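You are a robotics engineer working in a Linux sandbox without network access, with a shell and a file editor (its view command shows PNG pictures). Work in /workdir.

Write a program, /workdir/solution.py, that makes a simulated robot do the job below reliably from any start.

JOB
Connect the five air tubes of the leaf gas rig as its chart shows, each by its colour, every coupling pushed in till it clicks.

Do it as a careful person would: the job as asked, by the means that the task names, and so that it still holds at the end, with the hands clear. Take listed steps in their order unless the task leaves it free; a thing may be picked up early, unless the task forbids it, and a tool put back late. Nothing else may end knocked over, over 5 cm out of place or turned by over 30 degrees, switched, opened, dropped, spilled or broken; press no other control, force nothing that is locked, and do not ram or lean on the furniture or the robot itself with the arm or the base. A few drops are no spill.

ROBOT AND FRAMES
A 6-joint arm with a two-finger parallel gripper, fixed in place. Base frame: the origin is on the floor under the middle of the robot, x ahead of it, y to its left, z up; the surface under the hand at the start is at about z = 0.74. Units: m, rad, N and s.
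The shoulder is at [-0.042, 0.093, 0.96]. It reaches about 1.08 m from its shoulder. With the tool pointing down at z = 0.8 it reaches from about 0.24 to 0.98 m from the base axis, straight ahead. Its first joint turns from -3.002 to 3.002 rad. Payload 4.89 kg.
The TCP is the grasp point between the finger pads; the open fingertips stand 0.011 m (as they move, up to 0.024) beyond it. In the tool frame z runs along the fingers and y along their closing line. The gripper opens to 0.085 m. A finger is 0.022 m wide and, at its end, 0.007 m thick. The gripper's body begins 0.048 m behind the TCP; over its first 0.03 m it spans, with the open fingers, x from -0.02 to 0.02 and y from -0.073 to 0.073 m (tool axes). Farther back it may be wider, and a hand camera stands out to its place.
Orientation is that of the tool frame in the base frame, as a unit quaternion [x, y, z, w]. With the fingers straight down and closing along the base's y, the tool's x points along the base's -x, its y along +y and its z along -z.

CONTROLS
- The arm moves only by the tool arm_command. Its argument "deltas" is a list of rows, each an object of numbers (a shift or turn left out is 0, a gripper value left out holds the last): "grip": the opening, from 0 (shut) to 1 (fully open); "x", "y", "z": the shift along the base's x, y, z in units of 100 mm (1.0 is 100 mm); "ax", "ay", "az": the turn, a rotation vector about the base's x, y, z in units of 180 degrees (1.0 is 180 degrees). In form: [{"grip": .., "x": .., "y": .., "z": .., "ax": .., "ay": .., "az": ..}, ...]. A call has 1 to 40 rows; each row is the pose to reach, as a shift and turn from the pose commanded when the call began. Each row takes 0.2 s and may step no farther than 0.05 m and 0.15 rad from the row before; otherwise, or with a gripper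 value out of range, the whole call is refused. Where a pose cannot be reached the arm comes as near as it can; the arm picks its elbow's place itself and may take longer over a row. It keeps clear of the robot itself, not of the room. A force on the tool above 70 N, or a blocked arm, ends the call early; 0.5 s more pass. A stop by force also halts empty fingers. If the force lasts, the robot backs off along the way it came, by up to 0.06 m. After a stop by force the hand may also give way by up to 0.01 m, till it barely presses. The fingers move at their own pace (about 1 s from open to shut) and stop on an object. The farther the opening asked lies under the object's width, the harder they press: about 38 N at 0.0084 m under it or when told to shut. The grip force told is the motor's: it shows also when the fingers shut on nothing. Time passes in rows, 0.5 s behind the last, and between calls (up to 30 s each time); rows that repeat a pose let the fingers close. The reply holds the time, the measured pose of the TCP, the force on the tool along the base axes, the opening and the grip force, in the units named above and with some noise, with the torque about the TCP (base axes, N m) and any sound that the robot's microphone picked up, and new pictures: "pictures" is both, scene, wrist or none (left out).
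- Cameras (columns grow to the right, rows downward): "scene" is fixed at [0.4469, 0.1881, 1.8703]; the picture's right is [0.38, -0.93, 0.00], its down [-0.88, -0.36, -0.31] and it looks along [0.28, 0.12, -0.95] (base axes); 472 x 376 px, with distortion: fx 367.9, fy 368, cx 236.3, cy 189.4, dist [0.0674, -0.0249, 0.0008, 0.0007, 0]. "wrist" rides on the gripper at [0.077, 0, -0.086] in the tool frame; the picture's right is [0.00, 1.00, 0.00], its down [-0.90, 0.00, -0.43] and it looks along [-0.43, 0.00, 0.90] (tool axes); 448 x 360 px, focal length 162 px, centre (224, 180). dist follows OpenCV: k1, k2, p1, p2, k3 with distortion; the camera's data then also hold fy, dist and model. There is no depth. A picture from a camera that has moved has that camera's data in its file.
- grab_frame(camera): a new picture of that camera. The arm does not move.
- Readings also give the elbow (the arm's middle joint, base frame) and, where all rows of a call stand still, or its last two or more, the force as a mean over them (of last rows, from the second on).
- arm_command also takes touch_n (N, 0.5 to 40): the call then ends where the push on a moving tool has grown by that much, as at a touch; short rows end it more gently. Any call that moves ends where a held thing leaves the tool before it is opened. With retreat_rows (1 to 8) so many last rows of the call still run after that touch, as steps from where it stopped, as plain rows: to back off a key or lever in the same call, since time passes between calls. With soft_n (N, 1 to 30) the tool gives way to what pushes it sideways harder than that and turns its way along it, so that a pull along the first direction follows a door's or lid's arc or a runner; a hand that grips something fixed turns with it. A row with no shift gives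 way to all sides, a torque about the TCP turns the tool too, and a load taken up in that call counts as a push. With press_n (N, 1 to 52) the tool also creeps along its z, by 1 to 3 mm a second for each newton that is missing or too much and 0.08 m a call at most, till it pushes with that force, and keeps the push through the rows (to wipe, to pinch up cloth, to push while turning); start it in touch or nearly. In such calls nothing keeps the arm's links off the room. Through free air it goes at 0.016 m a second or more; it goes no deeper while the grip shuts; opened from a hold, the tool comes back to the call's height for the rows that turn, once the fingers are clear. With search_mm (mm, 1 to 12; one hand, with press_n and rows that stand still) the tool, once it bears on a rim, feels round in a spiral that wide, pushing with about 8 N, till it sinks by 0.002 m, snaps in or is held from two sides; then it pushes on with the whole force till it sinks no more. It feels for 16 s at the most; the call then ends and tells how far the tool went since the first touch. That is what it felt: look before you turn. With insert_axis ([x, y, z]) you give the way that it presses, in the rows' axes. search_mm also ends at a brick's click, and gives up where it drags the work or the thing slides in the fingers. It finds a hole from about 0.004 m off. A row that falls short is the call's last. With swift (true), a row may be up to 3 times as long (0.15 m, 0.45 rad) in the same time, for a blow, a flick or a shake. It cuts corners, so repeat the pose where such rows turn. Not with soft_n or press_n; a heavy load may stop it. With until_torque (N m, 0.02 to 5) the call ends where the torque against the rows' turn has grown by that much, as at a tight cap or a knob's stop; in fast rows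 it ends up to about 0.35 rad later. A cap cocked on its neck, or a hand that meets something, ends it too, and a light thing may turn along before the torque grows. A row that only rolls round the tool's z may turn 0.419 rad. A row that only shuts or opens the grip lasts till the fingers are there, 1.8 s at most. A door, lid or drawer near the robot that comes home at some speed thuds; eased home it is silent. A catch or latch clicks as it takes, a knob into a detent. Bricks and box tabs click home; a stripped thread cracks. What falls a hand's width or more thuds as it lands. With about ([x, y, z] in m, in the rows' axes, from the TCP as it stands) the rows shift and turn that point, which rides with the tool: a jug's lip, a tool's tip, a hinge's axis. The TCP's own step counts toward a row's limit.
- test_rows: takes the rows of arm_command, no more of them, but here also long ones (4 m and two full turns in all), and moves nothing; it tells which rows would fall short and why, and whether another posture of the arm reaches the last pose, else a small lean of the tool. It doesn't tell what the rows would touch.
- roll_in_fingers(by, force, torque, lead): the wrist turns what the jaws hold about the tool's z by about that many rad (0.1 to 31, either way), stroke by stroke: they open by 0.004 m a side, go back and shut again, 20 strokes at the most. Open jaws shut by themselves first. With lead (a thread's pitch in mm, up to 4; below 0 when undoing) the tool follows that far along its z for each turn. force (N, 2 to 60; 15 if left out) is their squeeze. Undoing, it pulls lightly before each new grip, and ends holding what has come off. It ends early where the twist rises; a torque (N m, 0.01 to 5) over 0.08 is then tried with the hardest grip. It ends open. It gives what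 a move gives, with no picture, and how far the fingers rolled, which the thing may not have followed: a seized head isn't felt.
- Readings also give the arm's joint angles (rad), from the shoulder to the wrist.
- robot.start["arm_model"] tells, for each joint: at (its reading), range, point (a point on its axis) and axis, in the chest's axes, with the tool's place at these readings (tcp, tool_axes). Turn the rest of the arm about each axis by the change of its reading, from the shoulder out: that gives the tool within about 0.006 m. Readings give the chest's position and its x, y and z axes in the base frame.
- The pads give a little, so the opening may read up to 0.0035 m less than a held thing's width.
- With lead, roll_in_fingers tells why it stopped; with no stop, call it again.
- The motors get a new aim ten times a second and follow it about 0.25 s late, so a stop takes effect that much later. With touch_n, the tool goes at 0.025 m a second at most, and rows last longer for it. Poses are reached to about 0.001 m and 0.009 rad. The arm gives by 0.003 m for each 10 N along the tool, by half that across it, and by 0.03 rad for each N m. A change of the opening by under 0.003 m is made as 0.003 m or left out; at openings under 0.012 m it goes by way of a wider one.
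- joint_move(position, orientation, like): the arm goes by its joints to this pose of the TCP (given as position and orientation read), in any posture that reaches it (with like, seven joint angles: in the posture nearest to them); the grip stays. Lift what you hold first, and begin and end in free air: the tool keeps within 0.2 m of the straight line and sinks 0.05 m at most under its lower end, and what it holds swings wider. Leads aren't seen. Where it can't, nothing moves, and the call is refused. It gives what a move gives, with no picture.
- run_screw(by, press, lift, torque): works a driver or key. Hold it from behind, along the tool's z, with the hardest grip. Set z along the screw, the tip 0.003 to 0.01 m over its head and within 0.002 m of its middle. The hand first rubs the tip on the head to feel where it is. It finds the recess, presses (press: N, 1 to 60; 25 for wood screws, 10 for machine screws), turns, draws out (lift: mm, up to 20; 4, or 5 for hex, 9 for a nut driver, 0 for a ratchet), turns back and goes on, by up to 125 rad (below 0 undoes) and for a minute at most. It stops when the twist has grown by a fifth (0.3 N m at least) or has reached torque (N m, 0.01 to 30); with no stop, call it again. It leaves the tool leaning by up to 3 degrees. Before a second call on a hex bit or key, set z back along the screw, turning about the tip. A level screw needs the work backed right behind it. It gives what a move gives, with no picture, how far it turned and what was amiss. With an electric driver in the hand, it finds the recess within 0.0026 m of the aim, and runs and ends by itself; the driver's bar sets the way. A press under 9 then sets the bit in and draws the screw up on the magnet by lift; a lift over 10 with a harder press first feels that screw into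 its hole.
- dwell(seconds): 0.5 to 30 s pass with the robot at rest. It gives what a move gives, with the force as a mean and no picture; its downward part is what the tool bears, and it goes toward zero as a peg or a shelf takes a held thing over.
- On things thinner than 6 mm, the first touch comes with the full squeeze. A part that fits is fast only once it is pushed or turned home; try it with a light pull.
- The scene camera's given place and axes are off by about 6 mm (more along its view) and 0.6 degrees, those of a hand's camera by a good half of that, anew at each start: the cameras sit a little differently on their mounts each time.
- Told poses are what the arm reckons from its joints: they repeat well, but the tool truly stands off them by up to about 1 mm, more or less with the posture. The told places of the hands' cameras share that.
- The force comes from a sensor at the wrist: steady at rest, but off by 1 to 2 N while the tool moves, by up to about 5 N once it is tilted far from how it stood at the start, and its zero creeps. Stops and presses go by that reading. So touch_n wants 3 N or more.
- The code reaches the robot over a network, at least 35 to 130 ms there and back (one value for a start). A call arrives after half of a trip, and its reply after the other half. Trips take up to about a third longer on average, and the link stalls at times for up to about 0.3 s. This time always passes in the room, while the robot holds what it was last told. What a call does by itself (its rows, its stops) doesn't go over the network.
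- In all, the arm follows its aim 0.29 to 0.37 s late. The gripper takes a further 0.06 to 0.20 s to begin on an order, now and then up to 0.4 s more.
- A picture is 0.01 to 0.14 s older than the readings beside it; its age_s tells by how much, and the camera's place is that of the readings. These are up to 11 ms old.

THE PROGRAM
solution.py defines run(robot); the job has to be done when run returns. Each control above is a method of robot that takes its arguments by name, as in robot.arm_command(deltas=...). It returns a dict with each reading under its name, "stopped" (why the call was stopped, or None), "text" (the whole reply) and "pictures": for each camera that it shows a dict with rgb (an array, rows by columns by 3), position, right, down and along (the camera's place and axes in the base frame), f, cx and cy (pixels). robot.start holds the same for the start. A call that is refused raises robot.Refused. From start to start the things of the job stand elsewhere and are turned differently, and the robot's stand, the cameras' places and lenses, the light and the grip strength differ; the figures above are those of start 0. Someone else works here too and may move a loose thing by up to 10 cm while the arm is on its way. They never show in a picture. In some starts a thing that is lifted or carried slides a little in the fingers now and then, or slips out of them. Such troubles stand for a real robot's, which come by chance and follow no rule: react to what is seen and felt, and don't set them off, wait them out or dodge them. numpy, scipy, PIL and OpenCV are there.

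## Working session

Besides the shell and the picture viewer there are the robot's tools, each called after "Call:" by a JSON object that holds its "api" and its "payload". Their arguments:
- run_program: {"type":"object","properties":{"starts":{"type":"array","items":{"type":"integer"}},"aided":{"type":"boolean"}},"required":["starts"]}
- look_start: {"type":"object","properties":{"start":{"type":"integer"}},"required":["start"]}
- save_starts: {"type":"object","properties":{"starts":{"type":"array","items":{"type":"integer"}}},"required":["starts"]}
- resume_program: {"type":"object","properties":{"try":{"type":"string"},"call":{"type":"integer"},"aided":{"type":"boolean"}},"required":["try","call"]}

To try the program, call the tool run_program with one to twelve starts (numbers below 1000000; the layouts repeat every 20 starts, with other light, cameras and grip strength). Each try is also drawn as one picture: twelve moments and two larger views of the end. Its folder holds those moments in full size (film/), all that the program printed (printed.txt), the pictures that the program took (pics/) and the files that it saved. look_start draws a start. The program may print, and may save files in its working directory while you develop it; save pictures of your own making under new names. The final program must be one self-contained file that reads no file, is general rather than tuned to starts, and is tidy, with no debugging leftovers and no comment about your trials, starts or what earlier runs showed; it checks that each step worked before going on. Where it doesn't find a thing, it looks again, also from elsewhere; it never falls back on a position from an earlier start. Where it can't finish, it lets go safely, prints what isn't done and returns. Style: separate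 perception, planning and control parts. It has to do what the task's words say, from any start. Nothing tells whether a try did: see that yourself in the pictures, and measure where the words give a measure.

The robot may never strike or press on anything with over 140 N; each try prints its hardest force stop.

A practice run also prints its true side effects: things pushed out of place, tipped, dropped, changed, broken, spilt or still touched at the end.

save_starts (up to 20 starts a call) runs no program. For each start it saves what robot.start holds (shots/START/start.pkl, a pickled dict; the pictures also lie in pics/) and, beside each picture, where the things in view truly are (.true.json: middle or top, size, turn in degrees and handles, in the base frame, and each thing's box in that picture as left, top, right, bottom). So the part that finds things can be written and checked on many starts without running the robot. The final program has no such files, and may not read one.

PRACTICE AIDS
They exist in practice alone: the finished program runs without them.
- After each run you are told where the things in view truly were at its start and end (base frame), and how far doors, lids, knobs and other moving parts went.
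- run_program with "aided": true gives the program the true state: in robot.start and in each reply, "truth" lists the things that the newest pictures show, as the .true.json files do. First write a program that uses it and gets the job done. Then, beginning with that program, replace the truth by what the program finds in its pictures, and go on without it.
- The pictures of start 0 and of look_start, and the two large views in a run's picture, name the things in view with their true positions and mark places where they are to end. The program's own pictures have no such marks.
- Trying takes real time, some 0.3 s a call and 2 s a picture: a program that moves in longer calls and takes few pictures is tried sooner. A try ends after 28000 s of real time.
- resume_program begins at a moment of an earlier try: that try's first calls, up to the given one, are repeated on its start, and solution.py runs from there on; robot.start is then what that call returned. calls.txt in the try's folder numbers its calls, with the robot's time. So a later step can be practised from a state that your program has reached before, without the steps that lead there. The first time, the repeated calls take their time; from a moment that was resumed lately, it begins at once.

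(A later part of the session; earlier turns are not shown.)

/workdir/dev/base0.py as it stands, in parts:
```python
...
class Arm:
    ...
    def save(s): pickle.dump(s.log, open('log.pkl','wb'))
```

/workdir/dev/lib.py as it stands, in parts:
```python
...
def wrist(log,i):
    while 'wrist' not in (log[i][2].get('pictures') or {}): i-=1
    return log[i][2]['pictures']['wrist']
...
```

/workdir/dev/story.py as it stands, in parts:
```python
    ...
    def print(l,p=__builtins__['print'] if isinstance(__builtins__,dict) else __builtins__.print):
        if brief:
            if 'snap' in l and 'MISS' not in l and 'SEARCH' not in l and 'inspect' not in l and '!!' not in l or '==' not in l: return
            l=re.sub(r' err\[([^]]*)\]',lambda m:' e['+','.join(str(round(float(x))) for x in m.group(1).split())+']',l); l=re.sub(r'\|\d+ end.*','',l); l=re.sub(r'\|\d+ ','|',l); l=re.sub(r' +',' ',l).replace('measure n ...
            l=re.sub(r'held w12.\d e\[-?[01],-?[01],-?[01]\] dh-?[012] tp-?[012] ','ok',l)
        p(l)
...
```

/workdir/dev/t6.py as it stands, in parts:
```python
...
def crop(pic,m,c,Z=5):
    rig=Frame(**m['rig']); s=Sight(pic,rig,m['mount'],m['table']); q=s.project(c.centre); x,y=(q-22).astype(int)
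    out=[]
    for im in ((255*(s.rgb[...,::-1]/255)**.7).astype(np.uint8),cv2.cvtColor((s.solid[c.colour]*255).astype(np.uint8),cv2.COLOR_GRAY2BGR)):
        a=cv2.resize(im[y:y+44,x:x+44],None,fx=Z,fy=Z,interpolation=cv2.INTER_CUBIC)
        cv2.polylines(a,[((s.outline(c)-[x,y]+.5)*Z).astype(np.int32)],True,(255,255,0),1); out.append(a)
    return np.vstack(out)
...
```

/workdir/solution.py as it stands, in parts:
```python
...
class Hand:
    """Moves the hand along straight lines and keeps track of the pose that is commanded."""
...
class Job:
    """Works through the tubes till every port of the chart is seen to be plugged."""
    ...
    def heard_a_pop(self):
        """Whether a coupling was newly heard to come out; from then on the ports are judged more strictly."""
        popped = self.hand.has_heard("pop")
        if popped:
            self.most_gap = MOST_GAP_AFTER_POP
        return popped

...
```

Call:
{"api": "run_program", "payload": {"starts": [8000,8102,8203,8305,8407,8509,8611,8712,8814,8916,9018,9119], "aided": false}}

```text
start 8000: the program ran to its end; ended at 736 s after 284 calls; force stops 0; side effects: none; picture: runs/038_start8000/film.png
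truly, at the start (base frame, m): red tube middle [0.909, 0.122, 0.745]; red coupling middle [0.915, 0.218, 0.746], turned -20.0 degrees; red coupling middle [0.976, 0.193, 0.747], turned -25.0 degrees; yellow tube middle [0.553, 0.558, 0.743]; yellow coupling middle [0.567, 0.643, 0.746], turned -13.0 degrees; green tube middle [0.932, 0.115, 0.744]; green coupling middle [1.016, 0.16, 0.746], turned -82.0 degrees; green coupling middle [1.028, 0.1, 0.746], turned -81.0 degrees; blue tube middle [0.398, 0.605, 0.743]; blue coupling middle [0.414, 0.698, 0.746], turned -26.0 degrees; blue coupling middle [0.463, 0.675, 0.746], turned -26.0 degrees; purple tube middle [0.681, 0.241, 0.743]; purple coupling middle [0.641, 0.327, 0.746], turned 9.0 degrees; purple coupling middle [0.694, 0.335, 0.746], turned 9.0 degrees
truly, at the end (base frame, m): red tube middle [0.564, 0.388, 0.763]; red coupling middle [0.579, 0.492, 0.781], turned -44.0 degrees; red coupling middle [0.668, 0.404, 0.78], turned -45.0 degrees; yellow tube middle [0.587, 0.368, 0.761]; yellow coupling middle [0.608, 0.463, 0.78], turned -45.0 degrees; yellow coupling middle [0.698, 0.374, 0.78], turned -45.0 degrees; green tube middle [0.617, 0.336, 0.761]; green coupling middle [0.638, 0.433, 0.78], turned -46.0 degrees; green coupling middle [0.727, 0.345, 0.78], turned -47.0 degrees; blue tube middle [0.725, 0.222, 0.762]; blue coupling middle [0.757, 0.314, 0.78], turned -45.0 degrees; blue coupling middle [0.816, 0.255, 0.78], turned -45.0 degrees; purple tube middle [0.754, 0.194, 0.761]; purple coupling middle [0.786, 0.284, 0.78], turned -45.0 degrees; purple coupling middle [0.846, 0.225, 0.78], turned -45.0 degrees; tube chart middle [0.921, 0.555, 0.873], turned -45.0 degrees
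All five tubes are connected.

start 8102: the program ran to its end; ended at 702 s after 269 calls; force stops 0; side effects: none; picture: runs/038_start8102/film.png
truly, at the start (base frame, m): red tube middle [0.834, 0.3, 0.744]; red coupling middle [0.927, 0.312, 0.746], turned -65.0 degrees; yellow tube middle [0.378, 0.601, 0.743]; yellow coupling middle [0.445, 0.668, 0.746], turned -62.0 degrees; yellow coupling middle [0.471, 0.62, 0.746], turned -62.0 degrees; green tube middle [0.947, 0.2, 0.743]; green coupling middle [1.003, 0.278, 0.746], turned -52.0 degrees; green coupling middle [1.036, 0.235, 0.746], turned -52.0 degrees; blue tube middle [0.416, 0.791, 0.743]; blue coupling middle [0.437, 0.883, 0.746], turned -29.0 degrees; blue coupling middle [0.485, 0.857, 0.746], turned -29.0 degrees; purple tube middle [0.756, 0.305, 0.744]; purple coupling middle [0.669, 0.341, 0.746], turned 51.0 degrees; purple coupling middle [0.702, 0.384, 0.746], turned 52.0 degrees
truly, at the end (base frame, m): red tube middle [0.493, 0.529, 0.764]; red coupling middle [0.508, 0.634, 0.78], turned -45.0 degrees; red coupling middle [0.597, 0.545, 0.78], turned -45.0 degrees; yellow tube middle [0.523, 0.5, 0.762]; yellow coupling middle [0.538, 0.604, 0.78], turned -45.0 degrees; yellow coupling middle [0.627, 0.515, 0.78], turned -45.0 degrees; green tube middle [0.552, 0.471, 0.761]; green coupling middle [0.568, 0.575, 0.78], turned -45.0 degrees; green coupling middle [0.657, 0.486, 0.78], turned -45.0 degrees; blue tube middle [0.654, 0.364, 0.762]; blue coupling middle [0.686, 0.456, 0.78], turned -45.0 degrees; blue coupling middle [0.745, 0.396, 0.78], turned -45.0 degrees; purple tube middle [0.684, 0.335, 0.761]; purple coupling middle [0.716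, 0.426, 0.78], turned -45.0 degrees; purple coupling middle [0.775, 0.367, 0.78], turned -45.0 degrees; tube chart middle [0.776, 0.761, 0.873], turned -36.0 degrees
truly, parts that move: glass office door turns from 0 (shut) to 100 (open) degrees: 92 at the start, 92 to 92 on the way, 92 at the end
All five tubes are connected.

start 8203: the program ran to its end; ended at 670 s after 254 calls; force stops 0; side effects: none; picture: runs/038_start8203/film.png
truly, at the start (base frame, m): red tube middle [0.975, 0.212, 0.743]; red coupling middle [0.96, 0.306, 0.746], turned -7.0 degrees; red coupling middle [1.013, 0.299, 0.746], turned -7.0 degrees; yellow tube middle [0.397, 0.573, 0.743]; yellow coupling middle [0.402, 0.667, 0.746], turned -20.0 degrees; yellow coupling middle [0.453, 0.649, 0.746], turned -20.0 degrees; green tube middle [1.002, 0.192, 0.745]; green coupling middle [1.056, 0.267, 0.747], turned -57.0 degrees; green coupling middle [1.095, 0.226, 0.746], turned -54.0 degrees; blue tube middle [0.362, 0.668, 0.743]; blue coupling middle [0.366, 0.763, 0.746], turned -18.0 degrees; blue coupling middle [0.417, 0.745, 0.746], turned -18.0 degrees; purple tube middle [0.709, 0.322, 0.743]; purple coupling middle [0.615, 0.333, 0.746], turned 67.0 degrees; purple coupling middle [0.636, 0.382, 0.746], turned 67.0 degrees
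truly, at the end (base frame, m): red tube middle [0.528, 0.493, 0.763]; red coupling middle [0.543, 0.598, 0.78], turned -45.0 degrees; red coupling middle [0.632, 0.509, 0.78], turned -45.0 degrees; yellow tube middle [0.558, 0.464, 0.762]; yellow coupling middle [0.573, 0.569, 0.78], turned -45.0 degrees; yellow coupling middle [0.662, 0.48, 0.78], turned -45.0 degrees; green tube middle [0.587, 0.436, 0.761]; green coupling middle [0.603, 0.539, 0.781], turned -45.0 degrees; green coupling middle [0.692, 0.45, 0.78], turned -45.0 degrees; blue tube middle [0.69, 0.328, 0.763]; blue coupling middle [0.722, 0.42, 0.78], turned -45.0 degrees; blue coupling middle [0.781, 0.361, 0.78], turned -45.0 degrees; purple tube middle [0.72, 0.299, 0.761]; purple coupling middle [0.751, 0.391, 0.78], turned -45.0 degrees; purple coupling middle [0.811, 0.331, 0.78], turned -45.0 degrees; tube chart middle [0.897, 0.661, 0.873], turned -39.0 degrees
All five tubes are connected.

start 8305: the program ran to its end; ended at 669 s after 253 calls; force stops 0; side effects: none; picture: runs/038_start8305/film.png
truly, at the start (base frame, m): red tube middle [0.77, 0.017, 0.745]; red coupling middle [0.796, 0.108, 0.747], turned -32.0 degrees; red coupling middle [0.843, 0.079, 0.747], turned -33.0 degrees; yellow tube middle [0.366, 0.529, 0.743]; yellow coupling middle [0.451, 0.569, 0.746], turned -81.0 degrees; yellow coupling middle [0.46, 0.516, 0.746], turned -81.0 degrees; green tube middle [0.816, 0.068, 0.743]; green coupling middle [0.904, 0.105, 0.746], turned -84.0 degrees; blue tube middle [0.358, 0.682, 0.743]; blue coupling middle [0.396, 0.768, 0.746], turned -40.0 degrees; blue coupling middle [0.438, 0.734, 0.746], turned -40.0 degrees; purple tube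 middle [0.597, 0.147, 0.743]; purple coupling middle [0.521, 0.203, 0.746], turned 37.0 degrees; purple coupling middle [0.564, 0.235, 0.746], turned 37.0 degrees
truly, at the end (base frame, m): red tube middle [0.493, 0.387, 0.765]; red coupling middle [0.508, 0.492, 0.78], turned -45.0 degrees; red coupling middle [0.597, 0.403, 0.78], turned -45.0 degrees; yellow tube middle [0.522, 0.359, 0.763]; yellow coupling middle [0.538, 0.463, 0.78], turned -45.0 degrees; yellow coupling middle [0.627, 0.374, 0.78], turned -45.0 degrees; green tube middle [0.552, 0.329, 0.761]; green coupling middle [0.568, 0.433, 0.78], turned -45.0 degrees; green coupling middle [0.656, 0.344, 0.78], turned -45.0 degrees; blue tube middle [0.654, 0.222, 0.763]; blue coupling middle [0.686, 0.314, 0.78], turned -45.0 degrees; blue coupling middle [0.746, 0.255, 0.78], turned -45.0 degrees; purple tube middle [0.684, 0.193, 0.761]; purple coupling middle [0.716, 0.285, 0.78], turned -45.0 degrees; purple coupling middle [0.775, 0.225, 0.781], turned -45.0 degrees; tube chart middle [0.801, 0.606, 0.873], turned -43.0 degrees
truly, parts that move: glass office door turns from 0 (shut) to 100 (open) degrees: 92 at the start, 92 to 92 on the way, 92 at the end
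All five tubes are connected.

start 8407: the program ran to its end; ended at 695 s after 270 calls; force stops 0; side effects: none; picture: runs/038_start8407/film.png
truly, at the start (base frame, m): red tube middle [0.86, 0.264, 0.743]; red coupling middle [0.874, 0.358, 0.746], turned -26.0 degrees; red coupling middle [0.923, 0.334, 0.746], turned -26.0 degrees; yellow tube middle [0.365, 0.662, 0.743]; yellow coupling middle [0.408, 0.746, 0.746], turned -43.0 degrees; yellow coupling middle [0.447, 0.709, 0.746], turned -43.0 degrees; green tube middle [0.724, 0.099, 0.743]; green coupling middle [0.762, 0.186, 0.746], turned -40.0 degrees; green coupling middle [0.804, 0.151, 0.746], turned -40.0 degrees; blue tube middle [0.27, 0.714, 0.743]; blue coupling middle [0.31, 0.8, 0.746], turned -41.0 degrees; blue coupling middle [0.35, 0.765, 0.746], turned -41.0 degrees; purple tube middle [0.728, 0.192, 0.743]; purple coupling middle [0.71, 0.262, 0.746], turned 25.0 degrees; purple coupling middle [0.759, 0.284, 0.746], turned 25.0 degrees
truly, at the end (base frame, m): red tube middle [0.458, 0.493, 0.764]; red coupling middle [0.473, 0.599, 0.78], turned -45.0 degrees; red coupling middle [0.562, 0.509, 0.78], turned -45.0 degrees; yellow tube middle [0.487, 0.466, 0.762]; yellow coupling middle [0.503, 0.569, 0.78], turned -45.0 degrees; yellow coupling middle [0.592, 0.48, 0.78], turned -45.0 degrees; green tube middle [0.517, 0.435, 0.76]; green coupling middle [0.532, 0.539, 0.78], turned -45.0 degrees; green coupling middle [0.621, 0.45, 0.78], turned -45.0 degrees; blue tube middle [0.619, 0.329, 0.761]; blue coupling middle [0.651, 0.421, 0.78], turned -45.0 degrees; blue coupling middle [0.71, 0.361, 0.78], turned -45.0 degrees; purple tube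 middle [0.636, 0.327, 0.761]; purple coupling middle [0.68, 0.39, 0.78], turned -45.0 degrees; purple coupling middle [0.739, 0.331, 0.78], turned -45.0 degrees; tube chart middle [0.828, 0.673, 0.873], turned -50.0 degrees
truly, parts that move: glass office door turns from 0 (shut) to 100 (open) degrees: 92 at the start, 92 to 92 on the way, 92 at the end
All five tubes are connected.

start 8509: the program ran to its end; ended at 701 s after 273 calls; force stops 0; side effects: none; picture: runs/038_start8509/film.png
truly, at the start (base frame, m): red tube middle [0.772, 0.142, 0.743]; red coupling middle [0.794, 0.234, 0.746], turned -30.0 degrees; red coupling middle [0.841, 0.206, 0.746], turned -30.0 degrees; yellow tube middle [0.299, 0.654, 0.743]; yellow coupling middle [0.357, 0.733, 0.746], turned -65.0 degrees; yellow coupling middle [0.38, 0.685, 0.746], turned -65.0 degrees; green tube middle [0.778, 0.013, 0.743]; green coupling middle [0.808, 0.103, 0.746], turned -35.0 degrees; green coupling middle [0.852, 0.072, 0.746], turned -35.0 degrees; blue tube middle [0.193, 0.541, 0.743]; blue coupling middle [0.192, 0.636, 0.746], turned -16.0 degrees; blue coupling middle [0.244, 0.621, 0.746], turned -16.0 degrees; purple tube middle [0.58, 0.221, 0.743]; purple coupling middle [0.485, 0.215, 0.746], turned 77.0 degrees; purple coupling middle [0.497, 0.267, 0.746], turned 77.0 degrees
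truly, at the end (base frame, m): red tube middle [0.387, 0.422, 0.765]; red coupling middle [0.402, 0.528, 0.78], turned -45.0 degrees; red coupling middle [0.491, 0.439, 0.78], turned -45.0 degrees; yellow tube middle [0.424, 0.388, 0.762]; yellow coupling middle [0.432, 0.498, 0.78], turned -45.0 degrees; yellow coupling middle [0.521, 0.409, 0.78], turned -45.0 degrees; green tube middle [0.446, 0.364, 0.761]; green coupling middle [0.461, 0.469, 0.78], turned -45.0 degrees; green coupling middle [0.551, 0.38, 0.78], turned -45.0 degrees; blue tube middle [0.549, 0.258, 0.761]; blue coupling middle [0.58, 0.349, 0.78], turned -45.0 degrees; blue coupling middle [0.64, 0.29, 0.78], turned -45.0 degrees; purple tube middle [0.578, 0.229, 0.761]; purple coupling middle [0.61, 0.32, 0.78], turned -45.0 degrees; purple coupling middle [0.669, 0.261, 0.78], turned -45.0 degrees; tube chart middle [0.799, 0.556, 0.873], turned -42.0 degrees
truly, parts that move: glass office door turns from 0 (shut) to 100 (open) degrees: 92 at the start, 92 to 92 on the way, 92 at the end
All five tubes are connected.

start 8611: the program ran to its end; ended at 684 s after 271 calls; force stops 0; side effects: none; picture: runs/038_start8611/film.png
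truly, at the start (base frame, m): red tube middle [0.721, 0.148, 0.743]; red coupling middle [0.767, 0.231, 0.746], turned -45.0 degrees; red coupling middle [0.805, 0.192, 0.746], turned -45.0 degrees; yellow tube middle [0.362, 0.564, 0.743]; yellow coupling middle [0.373, 0.658, 0.746], turned -23.0 degrees; yellow coupling middle [0.422, 0.636, 0.746], turned -23.0 degrees; green tube middle [0.897, 0.186, 0.743]; green coupling middle [0.957, 0.26, 0.746], turned -55.0 degrees; green coupling middle [0.987, 0.216, 0.746], turned -55.0 degrees; blue tube middle [0.214, 0.753, 0.743]; blue coupling middle [0.288, 0.812, 0.746], turned -67.0 degrees; blue coupling middle [0.309, 0.762, 0.746], turned -67.0 degrees; purple tube middle [0.589, 0.308, 0.743]; purple coupling middle [0.509, 0.359, 0.746], turned 41.0 degrees; purple coupling middle [0.55, 0.394, 0.746], turned 41.0 degrees
truly, at the end (base frame, m): red tube middle [0.422, 0.458, 0.763]; red coupling middle [0.438, 0.563, 0.78], turned -45.0 degrees; red coupling middle [0.526, 0.474, 0.78], turned -45.0 degrees; yellow tube middle [0.451, 0.43, 0.762]; yellow coupling middle [0.467, 0.534, 0.78], turned -45.0 degrees; yellow coupling middle [0.556, 0.444, 0.781], turned -46.0 degrees; green tube middle [0.481, 0.4, 0.76]; green coupling middle [0.497, 0.504, 0.78], turned -45.0 degrees; green coupling middle [0.586, 0.415, 0.78], turned -45.0 degrees; blue tube middle [0.584, 0.293, 0.763]; blue coupling middle [0.615, 0.385, 0.78], turned -45.0 degrees; blue coupling middle [0.675, 0.326, 0.78], turned -45.0 degrees; purple tube middle [0.613, 0.265, 0.761]; purple coupling middle [0.645, 0.355, 0.78], turned -45.0 degrees; purple coupling middle [0.705, 0.296, 0.78], turned -45.0 degrees; tube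 chart middle [0.819, 0.573, 0.873], turned -42.0 degrees
truly, parts that move: glass office door turns from 0 (shut) to 100 (open) degrees: 92 at the start, 92 to 92 on the way, 92 at the end
All five tubes are connected.

start 8712: the program ran to its end; ended at 643 s after 254 calls; force stops 0; side effects: none; picture: runs/038_start8712/film.png
truly, at the start (base frame, m): red tube middle [0.595, 0.224, 0.743]; red coupling middle [0.643, 0.306, 0.747], turned -46.0 degrees; red coupling middle [0.68, 0.267, 0.746], turned -46.0 degrees; yellow tube middle [0.332, 0.578, 0.743]; yellow coupling middle [0.325, 0.672, 0.746], turned -12.0 degrees; yellow coupling middle [0.378, 0.661, 0.746], turned -12.0 degrees; green tube middle [0.938, 0.18, 0.743]; green coupling middle [0.964, 0.272, 0.746], turned -32.0 degrees; green coupling middle [1.01, 0.243, 0.746], turned -32.0 degrees; blue tube middle [0.375, 0.74, 0.743]; blue coupling middle [0.409, 0.828, 0.746], turned -37.0 degrees; blue coupling middle [0.452, 0.796, 0.746], turned -37.0 degrees; purple tube middle [0.607, 0.321, 0.743]; purple coupling middle [0.519, 0.357, 0.746], turned 52.0 degrees; purple coupling middle [0.553, 0.399, 0.746], turned 52.0 degrees
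truly, at the end (base frame, m): red tube middle [0.457, 0.495, 0.761]; red coupling middle [0.473, 0.599, 0.78], turned -45.0 degrees; red coupling middle [0.561, 0.509, 0.78], turned -45.0 degrees; yellow tube middle [0.487, 0.465, 0.762]; yellow coupling middle [0.502, 0.569, 0.78], turned -45.0 degrees; yellow coupling middle [0.591, 0.48, 0.78], turned -45.0 degrees; green tube middle [0.516, 0.435, 0.763]; green coupling middle [0.532, 0.539, 0.78], turned -45.0 degrees; green coupling middle [0.621, 0.45, 0.78], turned -45.0 degrees; blue tube middle [0.618, 0.33, 0.761]; blue coupling middle [0.651, 0.42, 0.78], turned -45.0 degrees; blue coupling middle [0.71, 0.361, 0.78], turned -45.0 degrees; purple tube middle [0.648, 0.3, 0.761]; purple coupling middle [0.68, 0.39, 0.781], turned -45.0 degrees; purple coupling middle [0.74, 0.331, 0.78], turned -45.0 degrees; tube chart middle [0.766, 0.724, 0.873], turned -38.0 degrees
All five tubes are connected.

start 8814: the program ran to its end; ended at 642 s after 253 calls; force stops 0; side effects: none; picture: runs/038_start8814/film.png
truly, at the start (base frame, m): red tube middle [0.571, 0.246, 0.749]; red coupling middle [0.632, 0.313, 0.746], turned -59.0 degrees; red coupling middle [0.666, 0.269, 0.747], turned -60.0 degrees; yellow tube middle [0.348, 0.723, 0.743]; yellow coupling middle [0.378, 0.813, 0.746], turned -35.0 degrees; yellow coupling middle [0.422, 0.782, 0.746], turned -35.0 degrees; green tube middle [0.688, 0.099, 0.743]; green coupling middle [0.7, 0.194, 0.746], turned -24.0 degrees; green coupling middle [0.749, 0.172, 0.746], turned -24.0 degrees; blue tube middle [0.167, 0.812, 0.743]; blue coupling middle [0.253, 0.851, 0.746], turned -82.0 degrees; blue coupling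 middle [0.261, 0.798, 0.746], turned -82.0 degrees; purple tube middle [0.617, 0.239, 0.743]; purple coupling middle [0.525, 0.259, 0.746], turned 62.0 degrees; purple coupling middle [0.55, 0.307, 0.746], turned 62.0 degrees
truly, at the end (base frame, m): red tube middle [0.386, 0.497, 0.762]; red coupling middle [0.402, 0.598, 0.78], turned -45.0 degrees; red coupling middle [0.491, 0.51, 0.78], turned -46.0 degrees; yellow tube middle [0.416, 0.466, 0.761]; yellow coupling middle [0.432, 0.569, 0.781], turned -45.0 degrees; yellow coupling middle [0.521, 0.48, 0.78], turned -45.0 degrees; green tube middle [0.445, 0.435, 0.763]; green coupling middle [0.461, 0.539, 0.78], turned -45.0 degrees; green coupling middle [0.55, 0.45, 0.78], turned -45.0 degrees; blue tube middle [0.547, 0.33, 0.761]; blue coupling middle [0.58, 0.42, 0.78], turned -45.0 degrees; blue coupling middle [0.639, 0.361, 0.78], turned -45.0 degrees; purple tube middle [0.578, 0.3, 0.761]; purple coupling middle [0.61, 0.39, 0.78], turned -45.0 degrees; purple coupling middle [0.669, 0.331, 0.78], turned -45.0 degrees; tube chart middle [0.718, 0.72, 0.873], turned -52.0 degrees
All five tubes are connected.

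start 8916: the program ran to its end; ended at 660 s after 253 calls; force stops 0; side effects: none; picture: runs/038_start8916/film.png
truly, at the start (base frame, m): red tube middle [0.815, 0.137, 0.745]; red coupling middle [0.806, 0.237, 0.747], turned -8.0 degrees; red coupling middle [0.886, 0.206, 0.746], turned -30.0 degrees; yellow tube middle [0.271, 0.483, 0.743]; yellow coupling middle [0.329, 0.557, 0.746], turned -54.0 degrees; yellow coupling middle [0.361, 0.514, 0.746], turned -54.0 degrees; green tube middle [0.871, 0.025, 0.743]; green coupling middle [0.884, 0.12, 0.746], turned -24.0 degrees; green coupling middle [0.933, 0.097, 0.746], turned -24.0 degrees; blue tube middle [0.391, 0.626, 0.743]; blue coupling middle [0.392, 0.721, 0.746], turned -17.0 degrees; blue coupling middle [0.444, 0.705, 0.746], turned -17.0 degrees; purple tube middle [0.765, 0.165, 0.743]; purple coupling middle [0.673, 0.188, 0.746], turned 60.0 degrees; purple coupling middle [0.699, 0.234, 0.746], turned 60.0 degrees
truly, at the end (base frame, m): red tube middle [0.458, 0.422, 0.765]; red coupling middle [0.473, 0.528, 0.78], turned -45.0 degrees; red coupling middle [0.562, 0.439, 0.78], turned -45.0 degrees; yellow tube middle [0.487, 0.394, 0.762]; yellow coupling middle [0.502, 0.498, 0.78], turned -45.0 degrees; yellow coupling middle [0.591, 0.409, 0.78], turned -45.0 degrees; green tube middle [0.517, 0.364, 0.76]; green coupling middle [0.532, 0.469, 0.78], turned -45.0 degrees; green coupling middle [0.621, 0.379, 0.78], turned -45.0 degrees; blue tube middle [0.619, 0.257, 0.762]; blue coupling middle [0.651, 0.35, 0.78], turned -45.0 degrees; blue coupling middle [0.71, 0.29, 0.78], turned -45.0 degrees; purple tube middle [0.648, 0.23, 0.761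]; purple coupling middle [0.681, 0.32, 0.78], turned -45.0 degrees; purple coupling middle [0.74, 0.261, 0.78], turned -45.0 degrees; tube chart middle [0.886, 0.572, 0.873], turned -46.0 degrees
truly, parts that move: glass office door turns from 0 (shut) to 100 (open) degrees: 92 at the start, 92 to 92 on the way, 92 at the end
All five tubes are connected.

start 9018: the program ran to its end; ended at 650 s after 258 calls; force stops 0; side effects: none; picture: runs/038_start9018/film.png
truly, at the start (base frame, m): red tube middle [0.775, 0.175, 0.743]; red coupling middle [0.795, 0.268, 0.746], turned -29.0 degrees; red coupling middle [0.842, 0.242, 0.746], turned -29.0 degrees; yellow tube middle [0.213, 0.519, 0.743]; yellow coupling middle [0.217, 0.614, 0.746], turned -19.0 degrees; yellow coupling middle [0.268, 0.596, 0.746], turned -19.0 degrees; green tube middle [0.692, 0.008, 0.743]; green coupling middle [0.706, 0.102, 0.746], turned -25.0 degrees; green coupling middle [0.755, 0.079, 0.746], turned -25.0 degrees; blue tube middle [0.152, 0.666, 0.743]; blue coupling middle [0.226, 0.726, 0.746], turned -67.0 degrees; blue coupling middle [0.247, 0.676, 0.746], turned -67.0 degrees; purple tube middle [0.551, 0.331, 0.743]; purple coupling middle [0.457, 0.322, 0.746], turned 80.0 degrees; purple coupling middle [0.467, 0.375, 0.746], turned 80.0 degrees
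truly, at the end (base frame, m): red tube middle [0.352, 0.458, 0.765]; red coupling middle [0.367, 0.563, 0.78], turned -45.0 degrees; red coupling middle [0.456, 0.474, 0.78], turned -45.0 degrees; yellow tube middle [0.381, 0.429, 0.762]; yellow coupling middle [0.396, 0.534, 0.78], turned -45.0 degrees; yellow coupling middle [0.485, 0.444, 0.78], turned -45.0 degrees; green tube middle [0.411, 0.399, 0.761]; green coupling middle [0.426, 0.504, 0.78], turned -45.0 degrees; green coupling middle [0.515, 0.415, 0.78], turned -45.0 degrees; blue tube middle [0.514, 0.293, 0.762]; blue coupling middle [0.545, 0.385, 0.78], turned -45.0 degrees; blue coupling middle [0.604, 0.326, 0.78], turned -45.0 degrees; purple tube middle [0.542, 0.266, 0.761]; purple coupling middle [0.575, 0.355, 0.78], turned -45.0 degrees; purple coupling middle [0.634, 0.296, 0.78], turned -45.0 degrees; tube chart middle [0.701, 0.653, 0.873], turned -38.0 degrees
truly, parts that move: glass office door turns from 0 (shut) to 100 (open) degrees: 92 at the start, 92 to 92 on the way, 92 at the end
All five tubes are connected.

start 9119: the program ran to its end; ended at 728 s after 280 calls; force stops 0; side effects: none; picture: runs/038_start9119/film.png
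truly, at the start (base frame, m): red tube middle [0.559, 0.18, 0.743]; red coupling middle [0.605, 0.262, 0.746], turned -46.0 degrees; red coupling middle [0.643, 0.224, 0.746], turned -46.0 degrees; yellow tube middle [0.208, 0.471, 0.743]; yellow coupling middle [0.192, 0.564, 0.746], turned -6.0 degrees; yellow coupling middle [0.245, 0.558, 0.746], turned -6.0 degrees; green tube middle [0.847, 0.136, 0.743]; green coupling middle [0.869, 0.229, 0.746], turned -30.0 degrees; green coupling middle [0.916, 0.202, 0.746], turned -30.0 degrees; blue tube middle [0.317, 0.651, 0.743]; blue coupling middle [0.355, 0.738, 0.746], turned -40.0 degrees; purple tube middle [0.565, 0.291, 0.743]; purple coupling middle [0.507, 0.356, 0.746], turned 25.0 degrees; purple coupling middle [0.555, 0.378, 0.746], turned 26.0 degrees
truly, at the end (base frame, m): red tube middle [0.352, 0.46, 0.76]; red coupling middle [0.367, 0.563, 0.78], turned -45.0 degrees; red coupling middle [0.456, 0.474, 0.78], turned -45.0 degrees; yellow tube middle [0.381, 0.429, 0.762]; yellow coupling middle [0.396, 0.533, 0.78], turned -45.0 degrees; yellow coupling middle [0.485, 0.444, 0.78], turned -45.0 degrees; green tube middle [0.409, 0.4, 0.763]; green coupling middle [0.426, 0.504, 0.78], turned -45.0 degrees; green coupling middle [0.515, 0.414, 0.78], turned -45.0 degrees; blue tube middle [0.511, 0.295, 0.76]; blue coupling middle [0.545, 0.385, 0.78], turned -45.0 degrees; blue coupling middle [0.604, 0.325, 0.78], turned -45.0 degrees; purple tube middle [0.544, 0.272, 0.766]; purple coupling middle [0.574, 0.355, 0.78], turned -45.0 degrees; purple coupling middle [0.634, 0.296, 0.78], turned -45.0 degrees; tube chart middle [0.75, 0.569, 0.873], turned -42.0 degrees
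All five tubes are connected.
```

```bash
cd /workdir && cmp solution.py runs/038_start9119/solution.py && echo "solution.py = tested build"; grep -nE "open\(|pickle|truth|note\(" solution.py; python3 - <<'E'
import glob, types, numpy as np
from PIL import Image, ImageDraw
import solution as S
hand=S.Hand.__new__(S.Hand); hand.sounds=['snap','']
job=S.Job(hand,None,None)
print(job.heard_a_pop(),job.most_gap); hand.sounds.append('pop')
print(job.heard_a_pop(),job.most_gap,job.heard_a_pop(),job.most_gap)
m=Image.new('RGB',(448*3,200*4))
for i,d in enumerate(sorted(glob.glob('runs/038_*'))):
    f=sorted(glob.glob(d+'/pics/*wrist.png'))[-3]
    im=Image.open(f).convert('RGB').crop((0,0,448,200)); ImageDraw.Draw(im).text((4,4),d[-4:],fill='white')
    m.paste(im,((i%3)*448,(i//3)*200))
m.save('/tmp/ends_038.png')
E
rm -rf __pycache__
```

```text
solution.py = tested build
False 0.003
True 0.0015 False 0.0015
```

View /tmp/ends_038.png

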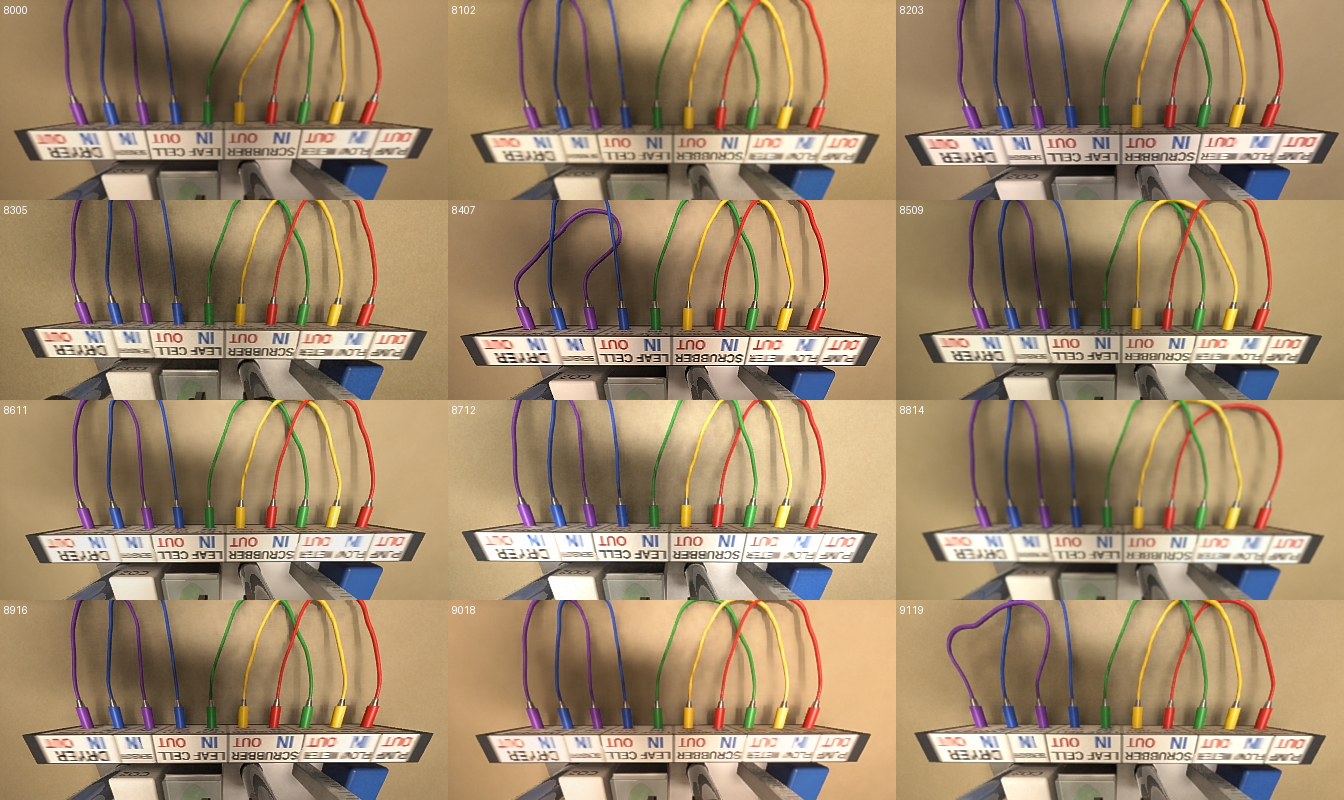

